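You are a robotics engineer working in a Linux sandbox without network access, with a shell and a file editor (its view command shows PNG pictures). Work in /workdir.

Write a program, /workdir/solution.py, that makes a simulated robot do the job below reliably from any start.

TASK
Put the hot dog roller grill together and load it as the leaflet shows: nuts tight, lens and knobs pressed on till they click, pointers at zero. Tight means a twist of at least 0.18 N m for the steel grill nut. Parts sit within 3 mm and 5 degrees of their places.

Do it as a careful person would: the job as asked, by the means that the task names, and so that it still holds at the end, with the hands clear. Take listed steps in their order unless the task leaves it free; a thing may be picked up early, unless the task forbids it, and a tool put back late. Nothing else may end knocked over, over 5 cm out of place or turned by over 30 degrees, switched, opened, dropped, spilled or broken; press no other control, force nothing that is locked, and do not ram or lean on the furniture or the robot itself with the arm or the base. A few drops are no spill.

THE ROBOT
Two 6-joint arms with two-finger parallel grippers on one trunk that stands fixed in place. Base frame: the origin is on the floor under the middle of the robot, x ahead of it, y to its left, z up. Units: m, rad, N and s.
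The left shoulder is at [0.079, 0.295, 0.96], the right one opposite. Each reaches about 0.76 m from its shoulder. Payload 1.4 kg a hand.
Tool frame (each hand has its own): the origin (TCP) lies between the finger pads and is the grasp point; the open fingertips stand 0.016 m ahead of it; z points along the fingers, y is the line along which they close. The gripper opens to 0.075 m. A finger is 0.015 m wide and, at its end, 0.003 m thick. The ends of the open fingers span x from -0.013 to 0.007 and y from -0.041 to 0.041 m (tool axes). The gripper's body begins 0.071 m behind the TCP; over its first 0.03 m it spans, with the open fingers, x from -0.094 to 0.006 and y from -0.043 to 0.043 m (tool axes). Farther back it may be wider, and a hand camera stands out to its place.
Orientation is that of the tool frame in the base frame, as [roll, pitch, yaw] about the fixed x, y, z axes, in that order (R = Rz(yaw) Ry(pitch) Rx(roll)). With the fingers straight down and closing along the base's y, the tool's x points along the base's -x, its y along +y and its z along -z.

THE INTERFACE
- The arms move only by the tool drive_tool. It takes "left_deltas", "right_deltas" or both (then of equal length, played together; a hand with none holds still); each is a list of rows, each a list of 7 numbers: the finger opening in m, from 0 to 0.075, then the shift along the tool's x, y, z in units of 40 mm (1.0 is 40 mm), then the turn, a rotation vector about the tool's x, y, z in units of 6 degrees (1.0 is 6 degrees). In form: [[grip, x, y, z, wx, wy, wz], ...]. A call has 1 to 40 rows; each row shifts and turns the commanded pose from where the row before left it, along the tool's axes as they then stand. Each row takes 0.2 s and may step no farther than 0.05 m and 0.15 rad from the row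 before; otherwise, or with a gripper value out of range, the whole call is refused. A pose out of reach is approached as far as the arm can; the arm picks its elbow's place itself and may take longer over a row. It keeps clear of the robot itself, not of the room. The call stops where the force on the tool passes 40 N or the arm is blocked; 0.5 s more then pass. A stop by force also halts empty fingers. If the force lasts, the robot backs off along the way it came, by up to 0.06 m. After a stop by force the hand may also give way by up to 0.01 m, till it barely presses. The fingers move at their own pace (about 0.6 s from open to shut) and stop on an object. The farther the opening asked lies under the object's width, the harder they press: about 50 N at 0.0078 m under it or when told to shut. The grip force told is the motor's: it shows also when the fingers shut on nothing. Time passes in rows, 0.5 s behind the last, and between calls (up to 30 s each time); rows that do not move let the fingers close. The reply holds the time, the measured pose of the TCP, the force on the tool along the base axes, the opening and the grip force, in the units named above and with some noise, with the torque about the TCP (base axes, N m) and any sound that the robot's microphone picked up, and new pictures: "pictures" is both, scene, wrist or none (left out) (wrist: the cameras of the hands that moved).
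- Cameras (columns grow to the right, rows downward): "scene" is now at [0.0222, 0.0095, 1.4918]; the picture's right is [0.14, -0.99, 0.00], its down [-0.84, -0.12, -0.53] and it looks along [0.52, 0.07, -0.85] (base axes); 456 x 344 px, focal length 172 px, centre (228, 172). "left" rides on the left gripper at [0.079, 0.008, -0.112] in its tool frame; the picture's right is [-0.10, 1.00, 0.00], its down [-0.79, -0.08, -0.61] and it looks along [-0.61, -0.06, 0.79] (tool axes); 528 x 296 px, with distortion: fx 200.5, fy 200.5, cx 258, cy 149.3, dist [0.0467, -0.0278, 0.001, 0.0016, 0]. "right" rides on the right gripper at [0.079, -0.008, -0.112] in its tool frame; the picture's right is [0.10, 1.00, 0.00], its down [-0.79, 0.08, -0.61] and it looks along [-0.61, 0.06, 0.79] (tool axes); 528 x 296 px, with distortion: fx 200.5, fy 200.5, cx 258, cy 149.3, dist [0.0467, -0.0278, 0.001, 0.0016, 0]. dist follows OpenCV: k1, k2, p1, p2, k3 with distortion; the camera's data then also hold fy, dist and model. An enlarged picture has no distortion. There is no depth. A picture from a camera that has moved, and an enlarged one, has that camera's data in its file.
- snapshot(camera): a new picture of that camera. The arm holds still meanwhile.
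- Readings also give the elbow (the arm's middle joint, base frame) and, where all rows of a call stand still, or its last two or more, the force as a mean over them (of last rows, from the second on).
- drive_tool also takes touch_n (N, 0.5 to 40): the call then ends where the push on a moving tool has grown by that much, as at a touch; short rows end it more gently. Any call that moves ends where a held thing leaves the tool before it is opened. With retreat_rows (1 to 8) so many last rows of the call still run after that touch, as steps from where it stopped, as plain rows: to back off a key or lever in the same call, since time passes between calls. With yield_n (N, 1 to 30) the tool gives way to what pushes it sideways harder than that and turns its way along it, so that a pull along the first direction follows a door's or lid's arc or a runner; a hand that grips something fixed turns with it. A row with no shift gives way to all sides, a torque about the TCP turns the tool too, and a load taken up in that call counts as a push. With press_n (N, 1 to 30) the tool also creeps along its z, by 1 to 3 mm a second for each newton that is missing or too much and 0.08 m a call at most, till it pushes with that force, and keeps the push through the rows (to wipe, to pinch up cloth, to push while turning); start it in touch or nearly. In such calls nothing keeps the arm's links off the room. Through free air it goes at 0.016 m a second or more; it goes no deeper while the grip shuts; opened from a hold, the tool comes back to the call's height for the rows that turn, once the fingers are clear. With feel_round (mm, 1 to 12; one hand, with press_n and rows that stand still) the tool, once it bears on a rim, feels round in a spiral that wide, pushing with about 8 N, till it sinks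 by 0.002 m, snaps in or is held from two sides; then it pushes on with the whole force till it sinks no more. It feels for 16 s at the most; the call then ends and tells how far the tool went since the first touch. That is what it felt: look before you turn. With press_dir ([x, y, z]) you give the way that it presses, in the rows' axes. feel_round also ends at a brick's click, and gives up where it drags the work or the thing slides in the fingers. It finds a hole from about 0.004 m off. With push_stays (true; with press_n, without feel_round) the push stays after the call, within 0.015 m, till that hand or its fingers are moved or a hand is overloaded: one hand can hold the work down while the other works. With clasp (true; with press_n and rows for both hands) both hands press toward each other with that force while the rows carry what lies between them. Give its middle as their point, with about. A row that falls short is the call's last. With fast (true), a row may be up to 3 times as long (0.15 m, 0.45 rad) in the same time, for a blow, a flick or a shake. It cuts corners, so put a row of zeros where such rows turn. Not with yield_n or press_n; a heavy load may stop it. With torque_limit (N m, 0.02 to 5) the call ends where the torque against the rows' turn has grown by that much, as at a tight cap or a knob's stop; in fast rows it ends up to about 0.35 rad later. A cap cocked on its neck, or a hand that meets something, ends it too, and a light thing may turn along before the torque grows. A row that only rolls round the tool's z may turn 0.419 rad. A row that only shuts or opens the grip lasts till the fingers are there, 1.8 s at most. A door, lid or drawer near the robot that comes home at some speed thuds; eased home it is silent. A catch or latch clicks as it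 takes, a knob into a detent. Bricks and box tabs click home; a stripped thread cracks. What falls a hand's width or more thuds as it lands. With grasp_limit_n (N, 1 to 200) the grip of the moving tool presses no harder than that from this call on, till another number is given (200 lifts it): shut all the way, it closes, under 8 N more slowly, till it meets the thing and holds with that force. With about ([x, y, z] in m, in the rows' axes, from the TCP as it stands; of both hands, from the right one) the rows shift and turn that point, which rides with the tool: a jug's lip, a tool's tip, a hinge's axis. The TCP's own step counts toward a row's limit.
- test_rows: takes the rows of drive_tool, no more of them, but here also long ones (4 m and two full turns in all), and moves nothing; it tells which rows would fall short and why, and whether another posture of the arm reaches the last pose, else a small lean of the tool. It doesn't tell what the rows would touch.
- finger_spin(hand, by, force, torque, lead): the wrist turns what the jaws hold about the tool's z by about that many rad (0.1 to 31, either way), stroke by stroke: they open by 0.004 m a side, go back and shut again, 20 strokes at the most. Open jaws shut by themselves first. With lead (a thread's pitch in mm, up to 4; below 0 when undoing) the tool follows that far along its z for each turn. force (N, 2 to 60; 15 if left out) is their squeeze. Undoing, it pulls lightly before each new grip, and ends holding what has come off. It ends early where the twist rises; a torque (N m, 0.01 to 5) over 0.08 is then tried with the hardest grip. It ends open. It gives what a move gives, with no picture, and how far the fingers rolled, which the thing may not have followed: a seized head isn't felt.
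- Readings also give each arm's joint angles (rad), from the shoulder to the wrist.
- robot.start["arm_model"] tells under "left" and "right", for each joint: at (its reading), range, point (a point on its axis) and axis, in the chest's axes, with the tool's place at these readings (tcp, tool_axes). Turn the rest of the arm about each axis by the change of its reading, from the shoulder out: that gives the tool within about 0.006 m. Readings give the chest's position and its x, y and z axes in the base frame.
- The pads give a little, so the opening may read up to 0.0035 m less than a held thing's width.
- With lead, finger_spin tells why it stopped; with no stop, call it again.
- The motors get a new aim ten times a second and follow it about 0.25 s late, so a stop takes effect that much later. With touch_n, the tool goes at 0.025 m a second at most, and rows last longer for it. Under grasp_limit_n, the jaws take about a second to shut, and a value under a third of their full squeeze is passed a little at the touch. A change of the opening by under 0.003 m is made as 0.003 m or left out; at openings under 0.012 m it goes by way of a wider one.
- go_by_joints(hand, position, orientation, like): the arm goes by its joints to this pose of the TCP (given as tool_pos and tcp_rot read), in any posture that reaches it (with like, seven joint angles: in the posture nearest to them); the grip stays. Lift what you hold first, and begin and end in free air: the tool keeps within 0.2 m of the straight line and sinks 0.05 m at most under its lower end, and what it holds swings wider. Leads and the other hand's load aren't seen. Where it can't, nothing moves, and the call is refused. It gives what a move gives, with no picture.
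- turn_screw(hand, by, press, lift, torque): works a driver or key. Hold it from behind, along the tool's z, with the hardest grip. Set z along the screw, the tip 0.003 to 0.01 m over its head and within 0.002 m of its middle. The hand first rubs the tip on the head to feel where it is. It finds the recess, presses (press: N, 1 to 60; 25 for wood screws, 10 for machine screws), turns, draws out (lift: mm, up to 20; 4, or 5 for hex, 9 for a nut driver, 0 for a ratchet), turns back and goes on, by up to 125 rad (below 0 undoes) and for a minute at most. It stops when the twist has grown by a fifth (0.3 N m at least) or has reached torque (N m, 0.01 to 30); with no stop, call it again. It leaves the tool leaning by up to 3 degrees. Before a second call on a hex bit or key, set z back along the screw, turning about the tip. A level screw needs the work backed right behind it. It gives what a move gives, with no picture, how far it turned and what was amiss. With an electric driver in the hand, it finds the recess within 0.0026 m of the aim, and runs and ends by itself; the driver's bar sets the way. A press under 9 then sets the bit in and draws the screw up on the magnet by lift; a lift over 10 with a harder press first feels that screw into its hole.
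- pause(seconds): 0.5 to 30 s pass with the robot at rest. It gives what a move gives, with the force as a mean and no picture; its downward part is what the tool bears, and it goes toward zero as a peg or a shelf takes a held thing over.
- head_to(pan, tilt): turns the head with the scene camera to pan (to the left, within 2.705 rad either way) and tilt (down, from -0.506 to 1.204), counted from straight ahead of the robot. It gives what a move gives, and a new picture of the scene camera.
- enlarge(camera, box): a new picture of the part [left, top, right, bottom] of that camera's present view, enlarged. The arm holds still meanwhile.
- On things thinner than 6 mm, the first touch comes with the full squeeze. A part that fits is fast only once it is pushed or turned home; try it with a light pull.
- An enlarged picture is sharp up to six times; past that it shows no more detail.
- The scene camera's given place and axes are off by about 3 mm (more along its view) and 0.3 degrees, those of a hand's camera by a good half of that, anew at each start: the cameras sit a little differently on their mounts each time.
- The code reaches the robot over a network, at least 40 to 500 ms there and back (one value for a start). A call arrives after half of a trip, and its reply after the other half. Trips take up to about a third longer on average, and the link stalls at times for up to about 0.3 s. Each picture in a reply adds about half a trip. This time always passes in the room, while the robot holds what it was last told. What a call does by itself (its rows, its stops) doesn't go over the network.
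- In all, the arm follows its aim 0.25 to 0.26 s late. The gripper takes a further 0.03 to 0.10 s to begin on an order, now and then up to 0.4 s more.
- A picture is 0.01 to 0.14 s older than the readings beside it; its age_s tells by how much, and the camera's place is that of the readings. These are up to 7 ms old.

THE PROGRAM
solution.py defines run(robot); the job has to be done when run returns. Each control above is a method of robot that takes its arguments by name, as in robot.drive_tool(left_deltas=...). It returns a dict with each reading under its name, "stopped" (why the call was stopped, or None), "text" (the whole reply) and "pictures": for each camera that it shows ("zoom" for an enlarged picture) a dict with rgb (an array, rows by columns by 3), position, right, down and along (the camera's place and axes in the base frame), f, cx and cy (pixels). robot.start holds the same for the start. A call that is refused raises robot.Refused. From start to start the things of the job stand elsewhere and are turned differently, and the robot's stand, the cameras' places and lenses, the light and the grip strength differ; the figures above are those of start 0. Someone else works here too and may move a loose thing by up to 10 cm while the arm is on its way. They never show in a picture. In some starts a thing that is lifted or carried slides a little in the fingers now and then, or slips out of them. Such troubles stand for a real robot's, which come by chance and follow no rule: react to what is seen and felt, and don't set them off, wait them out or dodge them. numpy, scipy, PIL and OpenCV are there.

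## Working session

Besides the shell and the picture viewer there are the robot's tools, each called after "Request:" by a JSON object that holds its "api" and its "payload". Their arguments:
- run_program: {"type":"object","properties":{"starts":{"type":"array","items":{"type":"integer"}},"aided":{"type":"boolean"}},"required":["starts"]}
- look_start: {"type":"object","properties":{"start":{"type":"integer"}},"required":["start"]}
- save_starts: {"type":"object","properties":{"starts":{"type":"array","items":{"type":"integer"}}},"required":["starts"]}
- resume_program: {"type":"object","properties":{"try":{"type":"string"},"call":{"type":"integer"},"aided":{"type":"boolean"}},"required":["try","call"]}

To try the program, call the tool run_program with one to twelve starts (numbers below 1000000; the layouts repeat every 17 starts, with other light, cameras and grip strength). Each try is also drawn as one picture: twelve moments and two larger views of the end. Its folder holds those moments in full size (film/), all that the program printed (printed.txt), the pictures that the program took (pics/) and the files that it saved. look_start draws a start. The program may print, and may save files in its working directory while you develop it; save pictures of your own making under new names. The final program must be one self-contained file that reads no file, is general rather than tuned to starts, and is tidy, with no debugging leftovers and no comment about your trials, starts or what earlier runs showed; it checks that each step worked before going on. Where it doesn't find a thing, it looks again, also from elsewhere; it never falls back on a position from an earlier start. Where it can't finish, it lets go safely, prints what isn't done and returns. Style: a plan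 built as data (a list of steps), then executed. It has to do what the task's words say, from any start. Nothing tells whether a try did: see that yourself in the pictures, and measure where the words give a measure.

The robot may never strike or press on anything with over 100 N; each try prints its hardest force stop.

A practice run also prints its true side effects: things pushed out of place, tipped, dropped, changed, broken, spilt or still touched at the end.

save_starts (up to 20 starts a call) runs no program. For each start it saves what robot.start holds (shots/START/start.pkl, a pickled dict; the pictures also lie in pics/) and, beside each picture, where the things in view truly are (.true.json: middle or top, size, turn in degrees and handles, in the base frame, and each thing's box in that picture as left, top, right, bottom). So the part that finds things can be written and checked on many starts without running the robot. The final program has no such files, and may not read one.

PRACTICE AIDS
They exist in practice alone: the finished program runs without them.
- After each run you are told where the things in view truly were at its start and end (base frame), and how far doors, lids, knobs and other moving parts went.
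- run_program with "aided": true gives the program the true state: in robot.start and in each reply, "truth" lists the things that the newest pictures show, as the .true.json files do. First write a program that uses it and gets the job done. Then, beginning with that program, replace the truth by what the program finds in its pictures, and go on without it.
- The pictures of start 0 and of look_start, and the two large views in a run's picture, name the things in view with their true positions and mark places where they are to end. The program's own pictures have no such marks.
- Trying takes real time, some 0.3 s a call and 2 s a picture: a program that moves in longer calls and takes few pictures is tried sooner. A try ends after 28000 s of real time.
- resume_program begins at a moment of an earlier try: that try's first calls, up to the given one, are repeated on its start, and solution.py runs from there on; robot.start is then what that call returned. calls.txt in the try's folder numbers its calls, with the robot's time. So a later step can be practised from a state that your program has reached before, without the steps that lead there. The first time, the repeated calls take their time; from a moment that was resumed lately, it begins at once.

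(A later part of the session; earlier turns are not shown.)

```bash
cd /workdir; sed -n 370,700p src/j_job.py; cat src/k_plan.py
```

```text
            if not grasp:
                raise Trouble(f"the other hand can't take the {thing.kind.name} over")
            self.pick(grasp, giver)

    # -- putting it down

    def goal_for(self, arm, home):
        """Among the load's poses at home that look alike, the best for the arm; None if it reaches none."""
        tool, cost = rate_drops(self.scene, arm, arm.held, home, inv(arm.in_hand())[None], least=1, brushing=20)
        return nearest_twin(arm.held.kind, home, tool[0] @ arm.in_hand()) if np.isfinite(cost[0]) else None

    def set_down(self, arm, place):
        def over(height):
            return arm.above(place @ inv(arm.in_hand()), height * MM)

        thing = arm.held
        self.travel_to(arm, over(35))
        with suppress(Trouble):
            self.see_held(arm)
        arm.settle(over(24), 1.5, 3, 1.5, 2)
        self.lower(arm, over, 22, 0)
        self.release(arm)
        thing.T = shifted(place, (thing.T - place)[:3, 3] * (1, 1, 0))
        thing.doubt = resting(thing.kind, thing.T, 3, 2)

    def lay_aside(self, arm, for_good=False):
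        """Put the load back where it lay, or else on a free place nearby."""
        thing = arm.held
        places = [] if on_grill(thing.T) else [thing.T]
        if for_good or not thing.kind.stand:
            free = self.scene.places(thing, arm.load()[:, 3])
            places += list(free[np.argsort(norm(offset(arm.load(), free) * np.repeat((1, 0.05), 3)))[:800:4]])
        for place in places:
            goal = self.goal_for(arm, place)
            if goal is not None:
                return self.set_down(arm, goal)

    def seat(self, arm, home):
        """Bring the load over its home and let it down there."""
        thing, kind, goal = arm.held, arm.held.kind, self.goal_for(arm, home)
        if goal is None:
            raise Trouble(f"the {kind.name} can't be brought to its place as it is held")
        ahead = unit((goal @ inv(arm.in_hand()))[:3, 0] * (1, 1, 0))

        def over(height):
            aside = np.dot(self.SEEKING[thing.blocks % len(self.SEEKING)], [ahead, np.cross(EZ, ahead)])
            aside -= (kind is WIENER) * (aside @ goal[:3, 0]) * goal[:3, 0]
            return shifted(goal, (aside + height * EZ) * MM) @ inv(arm.in_hand())

        self.travel_to(arm, over(kind.entry + 24))
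        for _ in range(3):
            self.aim_at(arm, goal)
            arm.correct(arm.move(over(kind.entry + 11)), 0.8)
            arm.settle(over(kind.entry + 5), 1.5, 2.5, 0.8, 3)
            self.aim_at(arm, goal)
            if kind in (PAN, GUARD, WIENER) or kind.period and thing.blocks:
                self.see_from_above(arm)
            arm.settle(over(kind.entry + 3), 0.7, 2.5, 0.5)
            if norm(offset(arm.tool(), over(0))[:2]) < 2.5 * MM:
                down = not kind.entry or self.lower(arm, over, kind.entry, kind.proud)
                if down and (not kind.slack or self.feel_middle(arm, goal, kind.slack)):
                    thing.fast = arm.heard_snap()
                    return
                thing.blocks += 1
            arm.move(over(kind.entry + 22), 0.008)
        raise Trouble(f"the {kind.name} doesn't go into its place")

    def lower(self, arm, over, height, floor):
        """Let the load down to the floor height in steps, pushing a little where it lags. False if it is blocked."""
        push, moment = 0, arm.moment
        while push < 5 and norm(arm.moment - moment) < 0.35:
            goal = max(height - 7, floor)
            miss = arm.move(over(goal), 0.003, push=-push * EZ)
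            height, before = goal - miss[2] / MM, height
            if arm.heard_snap() or height < floor + 1.5 and push > arm.held.kind.weight:
                break
            push += 1.2 * (before - height < 3 or goal == floor)
            arm.correct(miss * SIDEWAYS, 0 if push else 0.5)
        return arm.heard_snap() or height < floor + 2.5 and norm(miss[:2]) < 4.5 * MM

    def feel_middle(self, arm, goal, slack):
        """Slide the load to the wall at each end, and then to the middle. False if the walls aren't felt."""
        start, way, stops = shifted(arm.tool(), MM * EZ + (goal - arm.load())[:3, 3] * (1, 1, 0)), goal[:3, 0], []
        for side in SIGNS:
            miss = arm.move(shifted(start, side * (slack + 7) * MM * way), 0.003, push=1.5 * side * way)
            stops.append(side * (slack + 7) - miss[:3] @ way / MM)
        felt = abs(stops[0] - stops[1] - 2 * slack) < 3.5
        arm.settle(shifted(start, felt * np.mean(stops) * MM * way), 0.6, 2, 2, 10)
        return felt

    def release(self, arm):
        """Open the fingers as far as there is room, and lift the hand off."""
        thing = arm.held
        thing.T, arm.held = arm.load(), None
        with suppress(Trouble):
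            arm.relax()
        arm.jaws(self.scene.opening_for(arm, arm.q, thing), grasp_limit_n=200)
        arm.move(arm.above(arm.tool(), 0.035), 0.008)

    # -- seeing whether it sits

    def measure(self, thing, home, views, screens):
        """Find in the views where a thing lies that should be at home. Returns the nudge by which it is off."""
        kind, goal = thing.kind, nearest_twin(thing.kind, home, thing.T)
        seated = spread((1.5, 1.5, 0.7), (0.7, 0.7, 1.5)) if kind.period else spread((0.4, 0.4, 2), (1, 1, 0.01))
        doubts = seated + (kind is WIENER) * spread((2.5, 0, 0), 0, home), spread((12, 12, 5), 5)
        fits = [locate(kind.shape, goal, doubt, views, screens, enough=1) for doubt in doubts]
        shares = [fit.share * (fit.count > 10) for fit in fits]
        better = shares[1] > shares[0] + 0.12 and shares[1] * fits[1].count > shares[0] * fits[0].count
        loose = int(shares[0] < kind.plain - 0.05 or better and fits[1].T[2, 3] > goal[2, 3] - 1.5 * MM)
        fit, thing.doubt = fits[loose], doubts[loose]
        if shares[loose] < kind.plain - 0.05:
            raise Trouble(f"the {kind.name} isn't at its place")
        thing.T = fit.T @ pointing(kind, views[0], fit.T)
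        return offset(goal, thing.T)

    def check(self, arm, thing, home):
        """Look with the hand and the head whether a thing sits at home."""
        view = arm.view(padded(apply(home, thing.kind.shape.surface()), 0.03))
        self.see_grill(arm, view)
        miss = self.measure(thing, home, [view, self.overview()], self.screens(arm, [thing]))
        far, askew = norm(miss[:3]) / MM, norm(miss[3:]) / DEG
        if far > thing.kind.leeway or askew > 4.2:
            raise Trouble(f"the {thing.kind.name} sits {far:.1f} mm and {askew:.1f} degrees off")
        thing.T = nearest_twin(thing.kind, home, thing.T)

    def look_down(self, thing, home):
        """Measure with the head alone, which sees both ends of a long thing."""
        self.clear_view(apply(home, thing.kind.shape.surface()))
        return self.measure(thing, home, [self.overview(thing.kind)], self.scene.screens([thing]))


# ---------------------------------------------------------------- the steps of the job

class Job(Hands):
    SNAP_PUSHES = 7, 11, 14, 17, 20, 23, 26, 29  # N
    TIGHT = 0.3  # N m over the friction of a free nut; the task asks for 0.18

    def home(self, step):
        return self.scene.grill @ at(*np.multiply(step.place[:3], MM)) @ turn(EZ, step.place[3] * DEG)

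    def carry_out(self, step, tries=8):
        """Put a part at the step's place and fasten it, trying again after each mishap."""
        self.thing, self.before, self.scene.vain = None, None, []
        for done in range(tries):
            try:
                if not (self.thing and self.thing.placed):
                    self.put(step)
                return getattr(self, step.fasten)(step, self.thing) if step.fasten else None
            except (Trouble, self.robot.Refused) as trouble:
                print(f"{step.name}: {trouble}")
            with suppress(Trouble, self.robot.Refused):
                self.recover(keep=None if done % 2 else step.kind)
        raise Trouble("it went wrong too often")

    def put(self, step):
        """Put a loose part at the step's place."""
        kind, home = step.kind, self.home(step)
        arm = next((arm for arm in self.arms if arm.held), None) or self.fetch(kind, shifted(home, step.drop * MM * EZ))
        thing = arm.held
        if thing.kind is not kind:
            raise Trouble(f"the {thing.kind.name} is still in the hand")
        self.seat(arm, shifted(home, step.drop * MM * EZ))
        thing.astray = True
        self.release(arm)
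        if kind is not WIENER:
            self.check(arm, thing, shifted(home, (0 if thing.fast else kind.proud) * MM * EZ))
        thing.placed, thing.astray = True, False

    def centre(self, step, thing):
        """Slide a thing that nothing guides until it sits at home, asking a little less after each slide."""
        kind, home = thing.kind, self.home(step)
        while True:
            thing.placed, thing.astray = False, True
            miss = self.look_down(thing, home)
            slide = miss[:3] @ home[:3, 0] * home[:3, 0]
            thing.placed = norm(miss[:3] - slide) < 3.5 * MM and norm(miss[3:]) < 4.2 * DEG
            thing.T = shifted(nearest_twin(kind, home, thing.T), slide) if thing.placed else thing.T
            if thing.placed and norm(slide) < min(1.6 + 0.3 * thing.slides, 2.8) * MM:
                thing.astray = False
                return
            thing.slides += 1
            grasp = least(plan_grasp(self.scene, thing, Choice(arm, kind.holds, rate_holds(kind.holds)))
                          for arm in self.arms if arm.calibrated and thing.placed)
            if not grasp or thing.slides % 6 == 0:
                thing.placed = False
                raise Trouble(f"the {kind.name} sits {norm(miss[:3]) / MM:.1f} mm off")
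            self.take_hold(grasp)
            grasp.arm.settle(shifted(grasp.arm.tool(), -slide), 0.6, 2.5, 2)
            self.release(grasp.arm)

    def tighten(self, step, nut):
        """Screw a nut down, stroke by stroke, until it holds against the twist that makes it tight."""
        nut.T = shifted(self.home(step), MM * EZ)
        arm, tools = max([(arm, plan_strokes(self.scene, arm, nut)) for arm in self.arms], key=lambda p: len(p[1]))
        if len(tools) < 3:
            raise Trouble("no hand can turn the nut")
        self.calibrate(arm)
        arm.opening = 0.05
        self.travel_to(arm, arm.above(tools[0], 0.03))
        self.see_grill(arm, arm.view(padded(nut.T[:3, 3], 0.07)))
        arm.settle(tools[0], 1.5, 2, 1.5, 3)
        free, stiff = [0.05], False
        for _ in range(8 * 45 // (len(tools) - 1)):
            if stiff and self.wring(arm, nut, self.TIGHT + np.median(free)):
                self.lift_off(arm, 0.05)
                return self.check(arm, nut, self.home(step))
            stiff = not stiff and not self.stroke(arm, nut, tools, free)
            reached = norm(offset(tools, arm.tool())[:, 3:]).argmin()
            miss = arm.follow(0.05, tools[reached::-1])
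            arm.correct(miss, 0.4)
            if norm(miss[:3]) > 0.005:
                arm.settle(tools[0], 2, 3, 2, 3)
        raise Trouble("the nut doesn't get tight")

    def stroke(self, arm, nut, tools, free):
        """Give a nut one stroke with a light grip, and note the twist among the free ones. False if it resists."""
        try:
            miss = arm.follow(0, tools[1:], -1.5 * EZ, grasp_limit_n=24, torque_limit=0.15)
        except Trouble:
            return False
        if not arm.grips(NUT):
            raise Trouble("the fingers missed the nut")
        free.append(arm.twist_about(nut.T[:3, 3]))
        return free[-1] < np.median(free) + 0.1 and norm(miss[:2]) < 0.004

    def wring(self, arm, nut, twist):
        """Turn a nut on in small steps with the hardest grip. True once it has held against the twist."""
        arm.jaws(0, grasp_limit_n=200)
        if not arm.grips(NUT):
            raise Trouble("the fingers missed the nut")
        arm.relax()
        start, felt = inv(nut.T) @ arm.tool(), []
        for angle in np.arange(1, 30) * 1.2 * DEG:
            arm.move(nut.T @ turn(EZ, -angle) @ start)
            felt.append(arm.twist_about(nut.T[:3, 3]))
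            if min(felt[-2:]) > twist - 0.05 and felt[-1] > twist:
                return True
            if len(felt) > 6 and max(felt[-4:]) < twist / 2.5:
                break
        return False

    def press(self, step, thing):
        """Press a part onto its post with the shut fingertips until it snaps, unless it has done so as it went on."""
        if thing.fast:
            return
        home, thing.placed, thing.astray = self.home(step), False, True
        top = apply(home, (0, 0, np.concatenate(thing.kind.shape.corners)[:, 2].max() + thing.kind.proud * MM))
        plan = least(plan_press(self.scene, arm, thing, top) for arm in self.arms)
        if not plan:
            raise Trouble(f"no hand can press the {thing.kind.name} on")
        arm, tool = plan.arm, plan.tool
        self.calibrate(arm)
        arm.opening = 0
        self.travel_to(arm, arm.above(tool, 0.025))
        self.see_grill(arm, arm.view(padded(top, 0.07)))
        arm.settle(arm.above(tool, 0.006), 1, 2.5, 1.5, 4)
        arm.sounds = ""
        for _ in range(4):
            miss = arm.move(tool, 0.005, push=-3 * EZ)
            if norm(miss[:2]) < 2 * MM:
                break
            arm.correct(miss * SIDEWAYS, 1)
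            arm.move(arm.above(tool, 0.008))
        for push in self.SNAP_PUSHES:
            miss = arm.move(tool, 0.005, push=-push * EZ)
            if arm.heard_snap() or norm(miss[:2]) > 0.008:
                break
            arm.correct(miss * SIDEWAYS, 0.5)
        arm.move(tool, 0.012)
        arm.move(arm.above(tool, 0.035))
        if not arm.heard_snap():
            self.scene.vain.append(tool)
            raise Trouble(f"the {thing.kind.name} hasn't clicked")
        self.check(arm, thing, home)
        thing.placed, thing.astray, thing.fast = True, False, True

    # -- after a mishap

    def lift_off(self, arm, opening):
        """Stop pushing, set the fingers and raise the hand."""
        with suppress(Trouble):
            arm.relax()
        arm.jaws(opening, **{"grasp_limit_n": 200} if opening else {})
        arm.move(arm.above(arm.tool(), 0.035), 0.008)

    def recover(self, keep):
        """Take the hands clear, holding on only to a thing of the kind to keep, and look for what has moved."""
        for arm in self.arms:
            if arm.held:
                with suppress(Trouble):
                    arm.jaws(0)
                if not arm.grips(arm.held.kind):
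                    arm.held.T, arm.held = arm.load(), None
            if arm.tool()[2, 3] < TABLE_Z + 0.15:
                around = not arm.held and arm.width > MM
                self.lift_off(arm, max(arm.opening, arm.width + 0.008 * (arm.squeeze > 1)) if around else 0)
            if arm.adrift and not arm.held:
                self.travel(arm, PARKED)
        self.follow_grill()
        for arm in [arm for arm in self.arms if arm.held and (arm.held.kind is not keep or arm.held.misses)][:1]:
            self.lay_aside(arm)
        thing, holding = self.thing, any(arm.held for arm in self.arms)
        if thing in self.scene.things and not (holding or thing.placed) and (thing.misses or not thing.astray):
            self.track_down(thing)

    def track_down(self, thing):
        """Look for a thing that isn't where it seemed to be: close to that, on the table around, and on the grill."""
        if thing.astray and thing.misses < 5 and not thing.kind.falls:
            with suppress(Trouble):
                return self.look_down(thing, thing.T)
        found = self.find_again(thing)
        if self.before and (not found or found.unsure and not self.inspect(found)):
            self.find_on_grill(thing)

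    def withdraw(self):
        """Set down what the hands still hold, and take them clear."""
        for arm in self.arms if self.scene else ():
            with suppress(Trouble, self.robot.Refused):
                if arm.held:
                    self.lay_aside(arm, for_good=True)
                self.travel(arm, PARKED)


# ---------------------------------------------------------------- the plan

@dataclass
class Step:
    """Put a part of a kind at a place in the grill's frame (mm, degrees), and fasten it."""
    name: str
    kind: Kind
    place: tuple
    fasten: str = ""  # the method of Job that fastens it
    drop: float = 0  # how far over its place it is aimed at


def make_plan():
    sides = ("left", 1), ("right", -1)
    return [
        Step("drip pan", PAN, (BED_X, 0, DECK_Z, 90)),
        *[Step(f"roller {i + 1}", ROLLER, (x, 0, AXLE_Z, 90)) for i, x in enumerate(SLOT_XS[::-1])],
        *[Step(f"{side} axle cover", COVER, (BED_X, j * STUD_Y, WALL_Z, 0)) for side, j in sides],
        *[Step(f"{side} nut", NUT, (BED_X, j * STUD_Y, WALL_Z + COVER_HEIGHT, 0), "tighten") for side, j in sides],
        Step("lens", LENS, (SHAFT_X, 0, DECK_Z, 0), "press"),
        *[Step(f"{side} knob", KNOB, (SHAFT_X, j * SHAFT_Y, DECK_Z, 0), "press") for side, j in sides],
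        Step("splash guard", GUARD, (BRACKET_X, 0, DECK_Z + 2, 90)),
        *[Step(f"wiener {i + 1}", WIENER, (x - 15, 0, 90.7, 90), "centre", 5) for i, x in enumerate(SLOT_XS[:0:-1])],
    ]


def run(robot):
    job, plan = Job(robot), make_plan()
    try:
        job.survey()
        while plan:
            job.carry_out(plan[0])
            plan.pop(0)
        print("The grill is put together and loaded.")
    except (Trouble, robot.Refused) as trouble:
        print(f"Stopped: {trouble}. Not done: {', '.join(step.name for step in plan)}.")
    finally:
        job.withdraw()
```

```bash
cd /workdir; cat src/d_vision.py src/f_kinds.py
```

```text
# ---------------------------------------------------------------- fitting shapes to pictures

def camera_pose(picture):
    axes = np.array([picture["right"], picture["down"], picture["along"]], float).T
    return pose(Rotation.from_matrix(axes).as_matrix(), picture["position"])


class View:
    """One picture without distortion, and the pose of its camera in the frame of the work.

    Screens are (shape, pose, margin) of whatever may hide things.
    """

    def __init__(self, picture, camera=None):
        self.camera = camera_pose(picture) if camera is None else camera
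        self.f = picture["f"]
        self.centre = np.array([picture["cx"], picture["cy"]]) - 0.5
        self.rgb = np.ascontiguousarray(picture["rgb"][..., :3])
        if picture.get("dist") is not None:
            K = np.array([[self.f, 0, self.centre[0]], [0, self.f, self.centre[1]], [0, 0, 1]])
            size = self.rgb.shape[1::-1]
            maps = cv2.initUndistortRectifyMap(K, np.array(picture["dist"], float), None, K, size, cv2.CV_32FC1)
            self.rgb = cv2.remap(self.rgb, *maps, cv2.INTER_LINEAR, borderMode=cv2.BORDER_REPLICATE)
        self.size = np.array(self.rgb.shape[1::-1])
        mix = np.array([[0.33, 0.5, 0.17], [0.6, -0.6, 0], [0.35, 0.35, -0.7]], np.float32)
        tone = 255 * (self.rgb.astype(np.float32) / 255) ** 0.8
        self.image = cv2.GaussianBlur(tone @ mix.T, (0, 0), 0.8)
        self.maps, self.screens = {}, []

    def by_colour(self):
        """Leave brightness out from now on, so that only changes of colour make edges."""
        self.image[..., 0], self.maps = 0, {}

    def project(self, points):
        c = apply(inv(self.camera), points)
        return c[..., :2] / np.maximum(c[..., 2:], 1e-3) * self.f + self.centre

    def rays(self, pixels):
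        d = (np.asarray(pixels, float) - self.centre) / self.f
        return np.concatenate([d, np.ones_like(d[..., :1])], axis=-1) @ self.camera[:3, :3].T

    def at_height(self, pixels, z):
        d = self.rays(pixels)
        return self.camera[:3, 3] + d * ((z - self.camera[2, 3]) / d[..., 2:])

    def holds(self, pixels, margin=3):
        return np.all((pixels >= margin) & (pixels <= self.size - 1 - margin), axis=-1)

    def hidden(self, points, screens=()):
        """Which points lie behind the given screens or the view's own."""
        hidden = np.zeros(len(points), bool)
        for shape, T, margin in [*screens, *self.screens]:
            hidden[~hidden] = shape.hides(apply(inv(T), self.camera[:3, 3]), apply(inv(T), points[~hidden]), margin)
        return hidden

    def sample(self, image, pixels):
        flat = pixels.reshape(len(pixels), -1, 2).astype(np.float32)
        out = cv2.remap(image, flat[..., 0], flat[..., 1], cv2.INTER_LINEAR, borderMode=cv2.BORDER_REPLICATE)
        return out.reshape(pixels.shape[:-1] + image.shape[2:])

    def edge_maps(self, reach):
        """For each of 12 directions, how clear an edge across it lies near each pixel (0 to 1)."""
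        if None not in self.maps:
            gx, gy = (cv2.Sobel(self.image, cv2.CV_32F, i, 1 - i) / 8 for i in (1, 0))
            xx, xy, yy = (cv2.GaussianBlur((a * b).sum(axis=2), (0, 0), 1.0)
                          for a, b in ((gx, gx), (gx, gy), (gy, gy)))
            strength = np.sqrt(np.hypot(xx - yy, 2 * xy))
            angle = 0.5 * np.arctan2(2 * xy, xx - yy)
            crest = strength / (cv2.dilate(strength, np.ones((5, 5), np.uint8)) + 0.3)
            clear = crest ** 2 * strength ** 2 / (strength ** 2 + 6.0)
            self.maps[None] = [clear * np.cos(angle - k * np.pi / 12) ** 16 for k in range(12)]
        if reach not in self.maps:
            disc = cv2.getStructuringElement(cv2.MORPH_ELLIPSE, (2 * reach + 1,) * 2)
            self.maps[reach] = np.array([cv2.GaussianBlur(cv2.dilate(m, disc), (0, 0), 0.5 + 0.6 * reach)
                                         for m in self.maps[None]])
        return self.maps[reach]

    def normals(self, points, steps):
        pixels = self.project(points)
        along = self.project(points + steps) - pixels
        return pixels, unit(along[..., ::-1] * (1, -1)), norm(along)

    def visible(self, shape, T, screens=(), spacing=5.0):
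        """Evenly spaced edge points of the shape at T that this picture shows, in the shape's frame."""
        eye = apply(inv(T), self.camera[:3, 3])
        points, steps = shape.edges(eye)
        pixels, _, length = self.normals(apply(T, points), steps @ T[:3, :3].T)
        ahead = apply(inv(self.camera) @ T, points)[:, 2] > 0.02
        run = np.cumsum(length * (self.holds(pixels) & ahead)) // spacing
        keep = np.flatnonzero(np.diff(run, prepend=0) > 0)
        keep = keep[~shape.hides(eye, points[keep], -0.15 * MM)]
        keep = keep[~self.hidden(apply(T, points[keep]), screens)]
        return points[keep], steps[keep]

    def nearest_edges(self, pixels, normals, reach):
        """Along each normal: how far off the likeliest edge lies, and how clear it is (0 to 1)."""
        n = int(np.ceil(reach)) + 2
        s = np.arange(-n, n + 1.0)
        tangents = normals[:, ::-1] * (1, -1)
        patch = self.sample(self.image, pixels[:, None, None] + s[:, None, None] * normals[:, None, None]
                            + np.array([-1.5, 0, 1.5])[:, None] * tangents[:, None, None])
        profile = patch.mean(axis=2)
        slope = norm(profile[:, 2:] - profile[:, :-2]) / 2
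        askew = norm(patch[:, 2:-2, 2] - patch[:, 2:-2, 0]) / 3
        before, here, after = slope[:, :-2], slope[:, 1:-1], slope[:, 2:]
        clear = here ** 2 / (here ** 2 + 6.0) * (here >= before) * (here > after) * (askew < 0.6 * here)
        place = s[2:-2] + 0.5 * (after - before) / np.maximum(2 * here - before - after, 1e-6) * (clear > 0)
        best = np.argmax(clear * here ** 0.3 * np.exp(-2 * (place / reach) ** 2), axis=1)
        rows = np.arange(len(pixels))
        return place[rows, best], clear[rows, best] * self.holds(pixels)


class Fit:
    """A pose found in pictures, its covariance, and the share of its edges that the pictures bear out."""

    def __init__(self, T, covariance, share, count):
        self.T, self.covariance, self.share, self.count = T, covariance, share, count


def rate_poses(shape, poses, views, screens=(), reach=2, spacing=8.0, like=None):
    """How well the edges of the shape meet the pictures' edges at each of many like poses."""
    total, count = np.zeros(len(poses)), 0
    for view in views:
        points, steps = view.visible(shape, poses[len(poses) // 2] if like is None else like, screens, spacing)
        if not len(points):
            continue
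        maps = view.edge_maps(reach)
        for i in range(0, len(poses), 2000):
            turns = poses[i:i + 2000, :3, :3].transpose(0, 2, 1)
            pixels, normals, _ = view.normals(points @ turns + poses[i:i + 2000, None, :3, 3], steps @ turns)
            k = np.rint(np.arctan2(normals[..., 1], normals[..., 0]) * 12 / np.pi).astype(int) % 12
            u, v = np.clip(np.rint(pixels), 0, view.size - 1).astype(int).transpose(2, 0, 1)
            total[i:i + 2000] += np.where(view.holds(pixels), maps[k, v, u], 0.2).sum(axis=1)
        count += len(points)
    return total / max(count, 1)


def refine(shape, T, views, prior, covariance, screens=(), reaches=(8, 6, 4, 3, 2.5, 2, 2), spacing=5.0):
    """Pull the shape's edges onto the pictures' edges, from T on, held near the prior pose."""
    weight_of_prior = np.linalg.inv(covariance)
    for i, reach in enumerate(reaches):
        if i % 3 == 0:
            seen = [view.visible(shape, T, screens, spacing) for view in views]
        rows, errors, clears = [np.zeros((0, 6))], [np.zeros(0)], [np.zeros(0)]
        for view, (points, steps) in zip(views, seen):
            if len(points):
                world = apply(T, points)
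                pixels, normals, _ = view.normals(world, steps @ T[:3, :3].T)
                error, clear = view.nearest_edges(pixels, normals, reach)
                rows.append(pixel_rates(view, world, pixels, normals, T[:3, 3]))
                errors.append(error)
                clears.append(clear)
        J, error, clear = np.concatenate(rows), np.concatenate(errors), np.concatenate(clears)
        away, d = offset(prior, T), np.zeros(6)
        for _ in range(4):
            left = error - J @ d
            w = clear / (1 + (left / (0.35 * reach)) ** 2) ** 2 / (0.6 * reach) ** 2
            information = J.T @ (J * w[:, None]) + weight_of_prior
            d = np.linalg.solve(information, J.T @ (w * error) - weight_of_prior @ away)
        T = nudged(T, d)
    share = np.mean(clear * np.exp(-(left / 1.2) ** 2)) if len(error) else 0.0
    return Fit(T, np.linalg.inv(information), share, len(error))


def pixel_rates(view, points, pixels, normals, centre):
    """How each pixel moves along its normal as the points are nudged about centre."""
    R = view.camera[:3, :3]
    depth = (points - view.camera[:3, 3]) @ R[:, 2]
    pull = np.c_[normals * view.f, -((pixels - view.centre) * normals).sum(axis=1)] / depth[:, None] @ R.T
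    return np.c_[pull, np.cross(points - centre, pull)]


def locate(shape, prior, covariance, views, screens=(), enough=0.72, samples=2000):
    """Search the poses that the covariance allows around the prior, and refine the best of them."""
    first = refine(shape, prior, views, prior, covariance, screens)
    if first.share >= enough or not first.count:
        return first
    random = np.random.default_rng(0)
    values, vectors = np.linalg.eigh(covariance)
    root = vectors * np.sqrt(np.maximum(values, 0))
    kept = np.zeros((1, 6))
    for scale, reach in ((1.0, 6), (0.4, 3), (0.15, 2)):
        z = np.r_[kept, kept[random.integers(len(kept), size=samples)] + scale * random.normal(size=(samples, 6))]
        poses = nudged(prior, z @ root.T)
        score = rate_poses(shape, poses, views, screens, reach, 14.0, prior) - 0.003 * (z ** 2).sum(axis=1)
        best = np.argsort(-score)[:20]
        kept = z[best]
    fits = [refine(shape, T, views, prior, covariance, screens) for T in poses[best[:3]]]
    whiten = np.linalg.inv(root)
    return max([first, *fits], key=lambda fit: fit.share - 0.003 * norm(whiten @ offset(prior, fit.T)) ** 2)


def zoom_box(wide, points, most):
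    """The part of a wide view, of its own proportions, that shows the points; at most so many times enlarged."""
    points = points[apply(inv(wide.camera), points)[:, 2] > 0.02]
    pixels = np.clip(wide.project(points), 0, wide.size) if len(points) else np.array([(0, 0), wide.size])
    low, high = pixels.min(axis=0), pixels.max(axis=0)
    size = wide.size * np.clip(((high - low) / wide.size).max(), 1 / most, 0.9)
    corner = np.clip((low + high - size) / 2, 0, wide.size - size)
    return [int(c) for c in (*corner, *(corner + size))]


def padded(points, margin):
    return (np.reshape(points, (-1, 1, 3)) + margin * np.r_[np.eye(3), -np.eye(3)]).reshape(-1, 3)


def stitch(views, frame, x, y):
    """One picture, from straight above at 1 mm a pixel, of the ranges x and y of a frame, out of views with one eye."""
    eye = apply(inv(frame), views[0].camera[:3, 3])
    rows, columns = np.arange(x[1], x[0], -MM), np.arange(y[1], y[0], -MM)
    points = apply(frame, np.c_[tuple(grid(rows, columns, [0]))]).reshape(len(rows), -1, 3)
    total, weight = np.zeros(points.shape, np.float32), np.full(points.shape[:2] + (1,), 1e-6, np.float32)
    for view in views:
        pixels = view.project(points)
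        inside = np.minimum(pixels, view.size - 1 - pixels).min(axis=2, keepdims=True).clip(0, 60) ** 2
        total += inside * view.sample(view.rgb, pixels)
        weight += inside
    picture = dict(rgb=(total / weight).astype(np.uint8), f=eye[2] / MM,
                   cx=(y[1] - eye[1]) / MM + 0.5, cy=(x[1] - eye[0]) / MM + 0.5)
    return View(picture, frame @ pose(np.array([-EY, -EX, -EZ]).T, eye))


# ---------------------------------------------------------------- the kinds of parts, and finding them

TABLE_Z = 0.74
UPRIGHT = np.cos(30 * DEG)
GRILL, LEAFLET = grill_shape(), leaflet_shape()

# Ranges of brightness, green to red and blue to red, each as a multiple of the table's.
BLACK = (0.05, 0.62), (1.02, 1.5), (1.22, 2.6)
STEEL = (0.55, 2.0), (0.9, 1.5), (1.15, 2.3)
MEAT = (0.85, 2.0), (0.45, 0.82), (0.15, 0.8)
AMBER = (0.95, 2.0), (0.68, 1.1), (0.0, 0.7)


def pinches(xs, y, z, depth, tilts, yaws=(0,)):
    """Grasps at points along a part's x, with the fingers depth below z (mm, degrees)."""
    x, yaw, tilt = grid(xs, yaws, tilts)
    return pinch((x, y, z), yaw, tilt, depth)


def rolls(angles):
    return (turn(EZ, [[0], [np.pi]]) @ turn(EX, np.asarray(angles) * DEG)).reshape(-1, 4, 4)


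def twists(yaws, leans):
    yaw, lean = grid(yaws, leans)
    return turn(EZ, yaw * DEG) @ turn(EX, lean * DEG)


def catches(length, width, outward, top=()):
    """Points (x, y, z) where a fingertip can catch a rectangle, and the way (x, y) that it then moves them, if fixed."""
    sides = [(x * length, j * width, 6, 0, j) for x in np.arange(-0.8, 0.9, 0.2) for j in SIGNS]
    ends = [(j * length, y * width, 6, j, 0) for y in ((-0.6, 0, 0.6) if width > 30 else [0]) for j in SIGNS]
    tops = [(x * length, 0, z, 0, 0) for x in np.linspace(-0.72, 0.72, 5) for z in top]
    return np.array(sides + ends + tops) * (MM, MM, MM, outward, outward)


@dataclass(eq=False)
class Kind:
    """A kind of part. Sizes are in mm, angles in degrees, forces in N."""
    name: str
    count: int
    shape: Shape
    colour: tuple
    face: tuple  # half the length and width of the face that shows from above, and its height
    period: float  # the turn about the upright after which it looks the same; 0 if it is round
    holds: np.ndarray  # poses of the tool on it
    twins: np.ndarray  # turns that leave it the same
    width: float  # between the fingers
    play: float  # room between each finger and the part as they come
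    entry: float  # how high over its place it first meets the grill; 0 if it is let go over its place
    weight: float
    proud: float = 0  # how high over its place it rests until it is fastened
    shallower: float = 0  # how much higher the fingers have to take it on the grill
    squeeze: float = 200
    plain: float = 0.52  # the least share of its edges that a picture of it shows
    slack: float = 0  # how far it can slide either way along its length, between the grill's walls
    leeway: float = 2.8  # how far off its place it may seem to be, once it is put there
    stand: Shape = None  # what it is laid out on
    rest: float = 0  # height of its origin over the table, as it is laid out
    twists: np.ndarray = field(default_factory=lambda: np.eye(4)[None])  # turns that closing fingers may give it
    catches: np.ndarray = ()
    falls: tuple = ()  # the angles by which a small round part may come to lie tipped over
    waist: float = 0  # the height at which the fingers then take it

    def lie(self, angle=0):
        """Its pose as it rests on level ground at the origin, tipped by the angle."""
        T = turn(EY, angle * DEG) @ at(z=-self.waist * MM)
        return pose(T[:3, :3], (T[0, 3], 0, T[2, 3] - apply(T, np.concatenate(self.shape.corners))[:, 2].min()))


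TILTS = np.r_[-30:10:10, 10:46:5]
ALL_ROUND = turn(EZ, np.arange(0, 360, 10) * DEG)
PAN = Kind("drip pan", 1, pan_shape(), BLACK, face=(86, 65, 16), period=180,
           holds=np.r_[pinches(np.arange(-75, 76, 15), -64.25, 16, 9.5, TILTS, (0, 180)),
                       turn(EZ, 90 * DEG) @ pinches(np.arange(-54, 55, 18), -85.25, 16, 9.5, TILTS, (0, 180))],
           twins=rolls([0]), width=2, play=10, entry=40, weight=1.4, shallower=3.5, plain=0.46, slack=4,
           leeway=5, twists=twists((0, -12, 12), (0, 8, 16)), catches=catches(84, 63, 1))
ROLLER = Kind("roller", 5, roller_shape(), STEEL, face=(88, 11, 0), period=180,
              holds=pinches((-32, -24), 0, 0, 7, TILTS), twins=rolls(np.arange(-48, 49, 6)), width=22, play=7,
              entry=17, weight=1.3, plain=0.36, stand=rack_shape(), rest=20)
COVER = Kind("axle cover", 2, cover_shape(), BLACK, face=(76, 20, 8), period=180,
             holds=pinches(np.arange(-68, 65, 8), 0, 12, 8.5, TILTS), twins=rolls([0]), width=40, play=16, entry=26,
             weight=0.8, twists=twists(np.arange(-30, 31, 6), [0]), catches=catches(76, 20, -1, [COVER_HEIGHT]))
NUT = Kind("nut", 2, nut_shape(), STEEL, face=(14, 14, 15), period=0, holds=pinches([0], 0, 12, 6, TILTS),
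           twins=ALL_ROUND, width=29.5, play=7, entry=14, weight=0.4, proud=6, plain=0.42, leeway=4,
           falls=(45, 90, 180), waist=12)
LENS = Kind("lens", 1, lens_shape(), AMBER, face=(10, 10, 9), period=0, holds=pinches([0], 0, 6, 2.5, TILTS),
            twins=ALL_ROUND, width=21, play=7, entry=9, weight=0.05, proud=1, falls=(115, 180), waist=6)
KNOB = Kind("knob", 2, knob_shape(), BLACK, face=(15, 15, 12), period=0,
            holds=pinches([0], 0, 12, 7, TILTS, np.arange(0, 360, 10)), twins=np.eye(4)[None], width=29.5, play=7,
            entry=12, weight=0.15, proud=1.5, plain=0.45, falls=(90, 180), waist=11)
GUARD = Kind("splash guard", 1, guard_shape(), STEEL, face=(90, 4, 71), period=180,
             holds=pinches(np.arange(-70, 71, 10), 0, 76, 13, TILTS), twins=rolls([0]), width=6, play=12, entry=30,
             weight=1.0, plain=0.36, stand=holder_shape(), rest=4)
WIENER = Kind("wiener", 4, wiener_shape(), MEAT, face=(73, 10, 0), period=180,
              holds=pinches((-40, -20, -10), 0, 0, 4, TILTS), twins=rolls(np.arange(-42, 43, 6)), width=20, play=6,
              entry=0, weight=0.45, squeeze=4, plain=0.4, stand=tray_shape(), rest=16)
KINDS = PAN, WIENER, COVER, ROLLER, NUT, KNOB, LENS, GUARD


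def nearest_twin(kind, T, near):
    """Among the poses at which a thing looks as it does at T, the nearest to another pose."""
    return T @ kind.twins[norm(offset(T @ kind.twins, near)[:, 3:]).argmin()]


def colour_mask(view, colour):
    rgb = cv2.blur(view.rgb, (3, 3)).astype(np.float32) + 1
    traits = np.dstack([rgb[..., 0], rgb[..., 1] / rgb[..., 0], rgb[..., 2] / rgb[..., 0]])
    wood = (rgb[..., 0] > 90) & (np.abs(traits[..., 1:] - (0.76, 0.48)) < 0.11).all(axis=2)
    low, high = np.array(colour).T * np.median(traits[wood], axis=0)
    return cv2.GaussianBlur(((traits > low) & (traits < high)).all(axis=2).astype(np.float32), (0, 0), 2)


def propose(kind, view, spots, screens):
    """For each spot that it may rest on, the pose at which the kind's colour and edges fit best, and how well."""
    mask = colour_mask(view, kind.colour)
    length, width, height = kind.face
    tops = spots[::2] + (kind.rest + height) * MM * EZ
    for pixel in view.project(tops[view.hidden(tops, screens)]).astype(int).tolist():
        cv2.circle(mask, pixel, 4, 0.4, -1)
    face = np.c_[tuple(grid(np.linspace(-0.8, 0.8, 5) * (length - 3), np.array([-0.5, 0.5]) * width, [height]))] * MM

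    def tint(poses, probes):
        u, v = np.clip(np.rint(view.project(apply(poses, probes))), 0, view.size - 1).astype(int).T
        return mask[v, u].mean(axis=0)

    poses = shifted(pose(p=spots), kind.rest * MM * EZ)
    poses = poses[tint(poses, face * (10 / length, 1, 1)) > 0.35]
    blocks = np.unique(poses[:, :2, 3] // 0.15, axis=0, return_inverse=True)[1].ravel()
    turns = turn(EZ, np.arange(0, kind.period or 1, 3) * DEG)
    scores = np.zeros((len(turns), len(poses)))
    for score, T in zip(scores, turns):
        tints = tint(poses @ T, face)
        for block in np.unique(blocks[tints > 0.55]):
            chosen = (blocks == block) & (tints > 0.55)
            edges = rate_poses(kind.shape, poses[chosen] @ T, [view], reach=3, spacing=length / 6)
            score[chosen] = edges * np.sqrt(tints[chosen])
    return poses @ turns[scores.argmax(axis=0)], scores.max(axis=0)


def covered(kind, T, spots):
    """Which spots on the table lie under a thing of this kind at T, or close to it."""
    return (np.abs(apply(inv(level(T, 0)), spots)[:, :2]) < np.add(kind.face[:2], 14) * MM).all(axis=1)


def pointing(kind, view, T):
    """The turn about its own axis that takes a knob at T to where its pointer shows. Other things need none."""
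    if kind is not KNOB or T[2, 2] < UPRIGHT:
        return np.eye(4)
    angles = np.arange(360) * DEG
    bar = np.c_[tuple(grid(np.arange(5, 11.6, 0.5), (-0.8, 0, 0.8), [22.1]))] * MM
    bright = view.sample(view.image[..., 0], view.project(apply(T @ turn(EZ, angles), bar))).mean(axis=1)
    if bright.max() < np.median(bright) + 45:
        return np.eye(4)
    weights = (2 * bright - bright.max() - np.median(bright)).clip(0) * (np.cos(angles - angles[bright.argmax()]) > 0.9)
    return turn(EZ, np.angle(weights @ np.exp(1j * angles)))


def search(kind, view, spots, screens, count, stands=()):
    """The poses of up to count things of the kind at some of the spots. Those in a row or a known stand are likelier."""
    poses, scores = propose(kind, view, spots, screens)
    found = []
    for _ in range(count + 7 if kind.stand else count + 4):
        if np.any(scores > 0.2):
            T, score = poses[scores.argmax()], scores.max()
            scores[covered(kind, T, poses[:, :3, 3])] = 0
            fit = locate(kind.shape, T, resting(kind, T, 4, 2), [view], screens, samples=600)
            found.append((fit.share * score ** 0.5 * (fit.count > 8), fit.T @ pointing(kind, view, fit.T)))
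    if kind.stand:
        row = stands or [T for rating, T in found if rating > 0.3]
        mates = [sum(in_row(T, other) for other in row) for _, T in found]
        found = [(rating + (0.08 if n > max(mates) / 2 else -0.04), T) for (rating, T), n in zip(found, mates)]
    return [T for rating, T in sorted(found, key=lambda f: -f[0])[:count] if rating > (0.28 if kind.period else 0.38)]


def novelties(view, before, spots, screens):
    """The few spots at which something small stands out from the table in a view, but not in an earlier one."""
    now, then = (np.log(cv2.GaussianBlur(v.rgb.astype(np.float32), (0, 0), 1) + 20) for v in (view, before))
    changed = norm(now - then - np.median(now - then, axis=(0, 1)))
    odd = norm(now - np.log(cv2.medianBlur(view.rgb, 61) + 20.0))
    mask = cv2.GaussianBlur((np.minimum(changed, odd) / 0.4).clip(0, 1).astype(np.float32), (0, 0), 9)
    spots, found = spots[::3], []
    u, v = view.project(spots + 0.012 * EZ).clip(0, view.size - 1).astype(int).T
    scores = mask[v, u] * ~view.hidden(spots + 0.012 * EZ, screens)
    while scores.max() > 0.25 and len(found) < 5:
        found.append(spots[scores.argmax()])
        scores[norm(spots - found[-1]) < 0.035] = 0
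    return found


def find_lie(kind, spot, views, screens):
    """The best fit to close views of a small thing that lies near a spot, upright or fallen over."""
    fits = []
    for _ in range(2):
        for angle in (0, 30, 60, 90, 120, 150, 180) if on_grill(at(*spot)) else (0, *kind.falls):
            for T in at(*spot) @ ALL_ROUND[::3 if angle % 180 else 36] @ kind.lie(angle):
                fits.append(locate(kind.shape, T, resting(kind, T, 7, 4), views, screens, samples=600))
        best = max(fits, key=lambda fit: fit.share * min(fit.count, 100))
        spot = foot(kind, best.T)
    return best


def foot(kind, T):
    """The point under the middle of a small thing, as high as what it lies on."""
    lowest = apply(T, np.concatenate(kind.shape.corners))[:, 2].min()
    return np.r_[apply(T, kind.waist * MM * EZ)[:2], lowest if on_grill(T) else TABLE_Z]


def in_row(T, other):
    """Whether two long things lie side by side, as in one stand."""
    between = inv(T) @ other
    return abs(between[0, 3]) < 0.018 and abs(between[1, 3]) < 0.215 and abs(between[1, 0]) < 0.09


def on_grill(T):
    """Whether a thing at T lies too high for the table or its stand."""
    return T[2, 3] > TABLE_Z + 0.036


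def resting(kind, T, shift_mm, turn_deg):
    """Covariance of the pose of a thing that lies on the table, in its stand, or anyhow on the grill."""
    if on_grill(T):
        return spread(shift_mm, 3.5 * turn_deg)
    if kind.falls and abs(T[2, 2]) < UPRIGHT:
        return spread((shift_mm, shift_mm, 1.2), (4, 4, 4 * turn_deg))
    turns = 2.5 if kind is GUARD else 0.3, 0.3, turn_deg if kind.period else 0.01
    return spread((shift_mm, shift_mm, 0.4), turns, T)
```

```bash
cd /workdir; cat sv.py; echo ------; cat st.py; echo ------; cat t1.py | head -60; echo -----; cat t2.py | head -60; cat src/h_head.py
```

```text
"""offline survey: sv.pano(run) -> panorama view, scene (from the first state)"""
from fallfit import *
def pano(run):
    d=f'/workdir/runs/{run}'; fs=sorted(glob.glob(d+'/state_*.pkl'),key=lambda f:int(f.split('state_')[1].split('_')[0])); st=pickle.load(open(fs[0],'rb')); M=picmap(d)
    first=next(n for n in sorted(M) if all(n+i in M and M[n+i][1]=='scene' for i in range(8)) and not (n+8 in M and M[n+8][1]=='scene'))
    ns=range(first,first+8); views=[]
    for n in ns:
        f,cam,p=M[n]; p=dict(p,rgb=cv2.imread(f)[:,:,::-1]); views.append(View(p,camera_pose(p)@st['fix']))
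    sc=scene_of(st); return stitch(views,sc.leaflet,(-0.42,0.24),(-0.6,0.6)),sc
def surveys():
    D=pickle.load(open('/workdir/surveys.pkl','rb')); out={}
    for s,(r,rgb,f,c,cam,G,Lf,things) in D.items():
        if len(things)<18:
            m=[d for k,d in D.items() if k%17==s%17 and len(d[7])==18]
            if m: things=[(n,G@inv(m[0][5])@T) for n,T in m[0][7]]
        out[s]=(View(dict(rgb=rgb,f=f,cx=c[0]+.5,cy=c[1]+.5),cam),Scene(G,Lf),[(K[n],T) for n,T in things])
    return out
def bulk_of(s):
    r=pickle.load(open('/workdir/surveys.pkl','rb'))[s][0]; d=f'/workdir/runs/{r}'; M=picmap(d)
    first=next(n for n in sorted(M) if all(n+i in M and M[n+i][1]=='scene' for i in range(8)) and not (n+8 in M and M[n+8][1]=='scene'))
    rd=next(x for m,_,_,x in logs(d)[first::-1] if 'left_tool_pos' in x)
    return [(sh,np.eye(4),0.008) for sh in (CHEST,*[arm_shape(h,inverse(h,pose(Rotation.from_euler('xyz',rd[h+'_tcp_rot']).as_matrix(),rd[h+'_tool_pos']))[0]) for h in SIDES])]
------
from fallfit import *
def setup(run,n):
    d=f'/workdir/runs/{run}'; st=pickle.load(open(glob.glob(d+f'/state_{n}_*.pkl')[0],'rb')); out=[]
    for side,dd in zip(SIDES,st['arms']):
        a=Arm(types.SimpleNamespace(start=pickle.load(open(d+'/first.pkl','rb'))),side); dd.pop('held'); a.__dict__.update(dd); out.append(a)
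    return scene_of(st),out
def home_of(sc,step): return shifted(sc.grill@at(*np.multiply(step.place[:3],MM))@turn(EZ,step.place[3]*DEG),step.drop*MM*EZ)
STEP={s.name:s for s in make_plan()}
------
from sv import *
SV=surveys(); ims=[]
for s,kind in ((70,COVER),(53,COVER),(25,COVER),(73,WIENER),(5,ROLLER),(15,GUARD),(5,GUARD),(34,LENS)):
    v,sc,things=SV[s]; m=colour_mask(v,kind.colour); best=None
    l,w,h=kind.face; face=np.c_[tuple(grid(np.linspace(-0.8,0.8,5)*(l-3),np.array([-0.5,0.5])*w,[h]))]*MM
    def tint(T): u,x=np.clip(np.rint(v.project(apply(T,face))),0,v.size-1).astype(int).T; return m[x,u].mean()
    T=min([T for k,T in things if k is kind],key=tint); c=v.project(apply(T,(0,0,h*MM))).astype(int).clip(110,v.size-110)
    ims+=[v.rgb[c[1]-110:c[1]+110,c[0]-110:c[0]+110,::-1],(m[c[1]-110:c[1]+110,c[0]-110:c[0]+110,None]*[255,255,255]).astype(np.uint8)]
    rgb=cv2.blur(v.rgb,(3,3)).astype(np.float32)+1; traits=np.dstack([rgb[...,0],rgb[...,1]/rgb[...,0],rgb[...,2]/rgb[...,0]])
    wood=(rgb[...,0]>90)&(np.abs(traits[...,1:]-(0.76,0.48))<0.11).all(axis=2); med=np.median(traits[wood],axis=0)
    u,x=np.clip(np.rint(v.project(apply(T,face))),0,v.size-1).astype(int).T; print(s,kind.name,'\n',(traits[x,u]/med).T, v.hidden(apply(T,face),bulk_of(s)).mean())
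sheet(ims,6)
-----
from sv import *
runs=[f.split('/')[-2] for f in sorted(glob.glob('/workdir/runs/0*/trace.txt')) if int(f.split('/')[-2][:3])>=14 and '[1, 4' in open(f).read()[:3000]]
out={}
for r in runs:
    s=int(r.split('start')[1])
    if s in out: continue
    try: v,sc=pano(r)
    except Exception as e: print(r,'fail',repr(e)[:60]); continue
    out[s]=(r,v.rgb,v.f,v.centre,v.camera,sc.grill,sc.leaflet,[(t.kind.name,t.T) for t in sc.things if not t.placed])
pickle.dump(out,open('surveys.pkl','wb')); print(len(out),sorted(out))
# ---------------------------------------------------------------- the head camera

class Head:
    """The scene camera. Its pictures define the frame of the work, levelled by the grill."""

    def __init__(self, robot):
        self.robot, self.fix = robot, np.eye(4)
        self.wide = View(robot.start["pictures"]["scene"])

    def take(self, picture):
        return View(picture, camera_pose(picture) @ self.fix)

    def face(self, point):
        d = point - self.wide.camera[:3, 3]
        reply = self.robot.head_to(pan=float(np.arctan2(d[1], d[0])),
                                   tilt=float(min(np.arctan2(-d[2], norm(d[:2])), 1.2)))
        self.wide = self.take(reply["pictures"]["scene"])

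    def view(self, points):
        return self.take(self.robot.enlarge(camera="scene", box=zoom_box(self.wide, points, 6))["pictures"]["zoom"])

    def tiles(self, leaflet):
        """Enlarged pictures of the table before and beside the leaflet."""
        square = np.c_[tuple(grid((-0.16, 0, 0.16), (-0.17, 0, 0.17), [0]))]
        return [self.view(apply(leaflet, square + (x, y, 0))) for y in (-0.45, -0.15, 0.15, 0.45) for x in (-0.24, 0.04)]

    def find_leaflet(self, grill):
        """The pose of the leaflet, which stands behind the grill."""
        behind = grill @ at(x=0.12)
        view = self.view(padded(apply(behind, LEAFLET.corners[0]), 0.03))
        return locate(LEAFLET, behind, spread((15, 10, 0.2), (0.1, 0.1, 4), behind), [view], [(GRILL, grill, 0)]).T

    def find_grill(self):
        """The pose of the grill. The head turns until it shows, faces it, and then stays as it is."""
        for point in ((0.55, 0, TABLE_Z), (0.45, -0.35, TABLE_Z), (0.45, 0.35, TABLE_Z)):
            self.face(point)
            grill = self.spot_grill()
            if grill is not None:
                self.face(grill[:3, 3])
                return self.level_by(grill)
        raise Trouble("the grill is not to be seen")

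    def spot_grill(self):
        """The pose of the grill at the first red patch that its edges fit, or None."""
        red, green, _ = np.moveaxis(self.wide.rgb.astype(float) + 1, -1, 0)
        mask = cv2.morphologyEx((red > 2.3 * green).astype(np.uint8), cv2.MORPH_CLOSE, np.ones((5, 5)))
        _, _, stats, centres = cv2.connectedComponentsWithStats(mask)
        for i in 1 + np.argsort(-stats[1:, cv2.CC_STAT_AREA])[:3]:
            middle = self.wide.at_height(centres[i], TABLE_Z + 0.04)
            view = self.view(padded(middle, 0.2))
            x, y = grid(*[np.arange(-0.07, 0.071, 0.005)] * 2)
            best = []
            for yaw in np.arctan2(middle[1], middle[0]) + np.arange(-90, 91, 3) * DEG:
                poses = at(middle[0] + x, middle[1] + y, TABLE_Z) @ turn(EZ, yaw)
                score = rate_poses(GRILL, poses, [view], reach=3, spacing=25)
                best.append((score.max(), poses[score.argmax()]))
            fits = [locate(GRILL, T, spread((5, 5, 4), (0.3, 0.3, 2)), [view])
                    for _, T in sorted(best, key=lambda b: -b[0])[:3]]
            fit = max(fits, key=lambda f: f.share)
            if fit.share > 0.45:
                return fit.T
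        return None

    def level_by(self, grill):
        """Measure the grill closely, and set the camera so that it stands level on the table. Returns its pose."""
        view, doubt = self.view(apply(grill, np.concatenate(GRILL.corners))), spread((5, 5, 4), (0.3, 0.3, 2))
        T = locate(GRILL, level(grill, TABLE_Z), doubt, [view], enough=1, samples=4000).T
        T = refine(GRILL, T, [view], level(T, TABLE_Z), doubt).T
        change = level(T, TABLE_Z) @ inv(T)
        self.fix = inv(view.camera) @ change @ view.camera
        self.wide.camera = change @ self.wide.camera
        return level(T, TABLE_Z)
```

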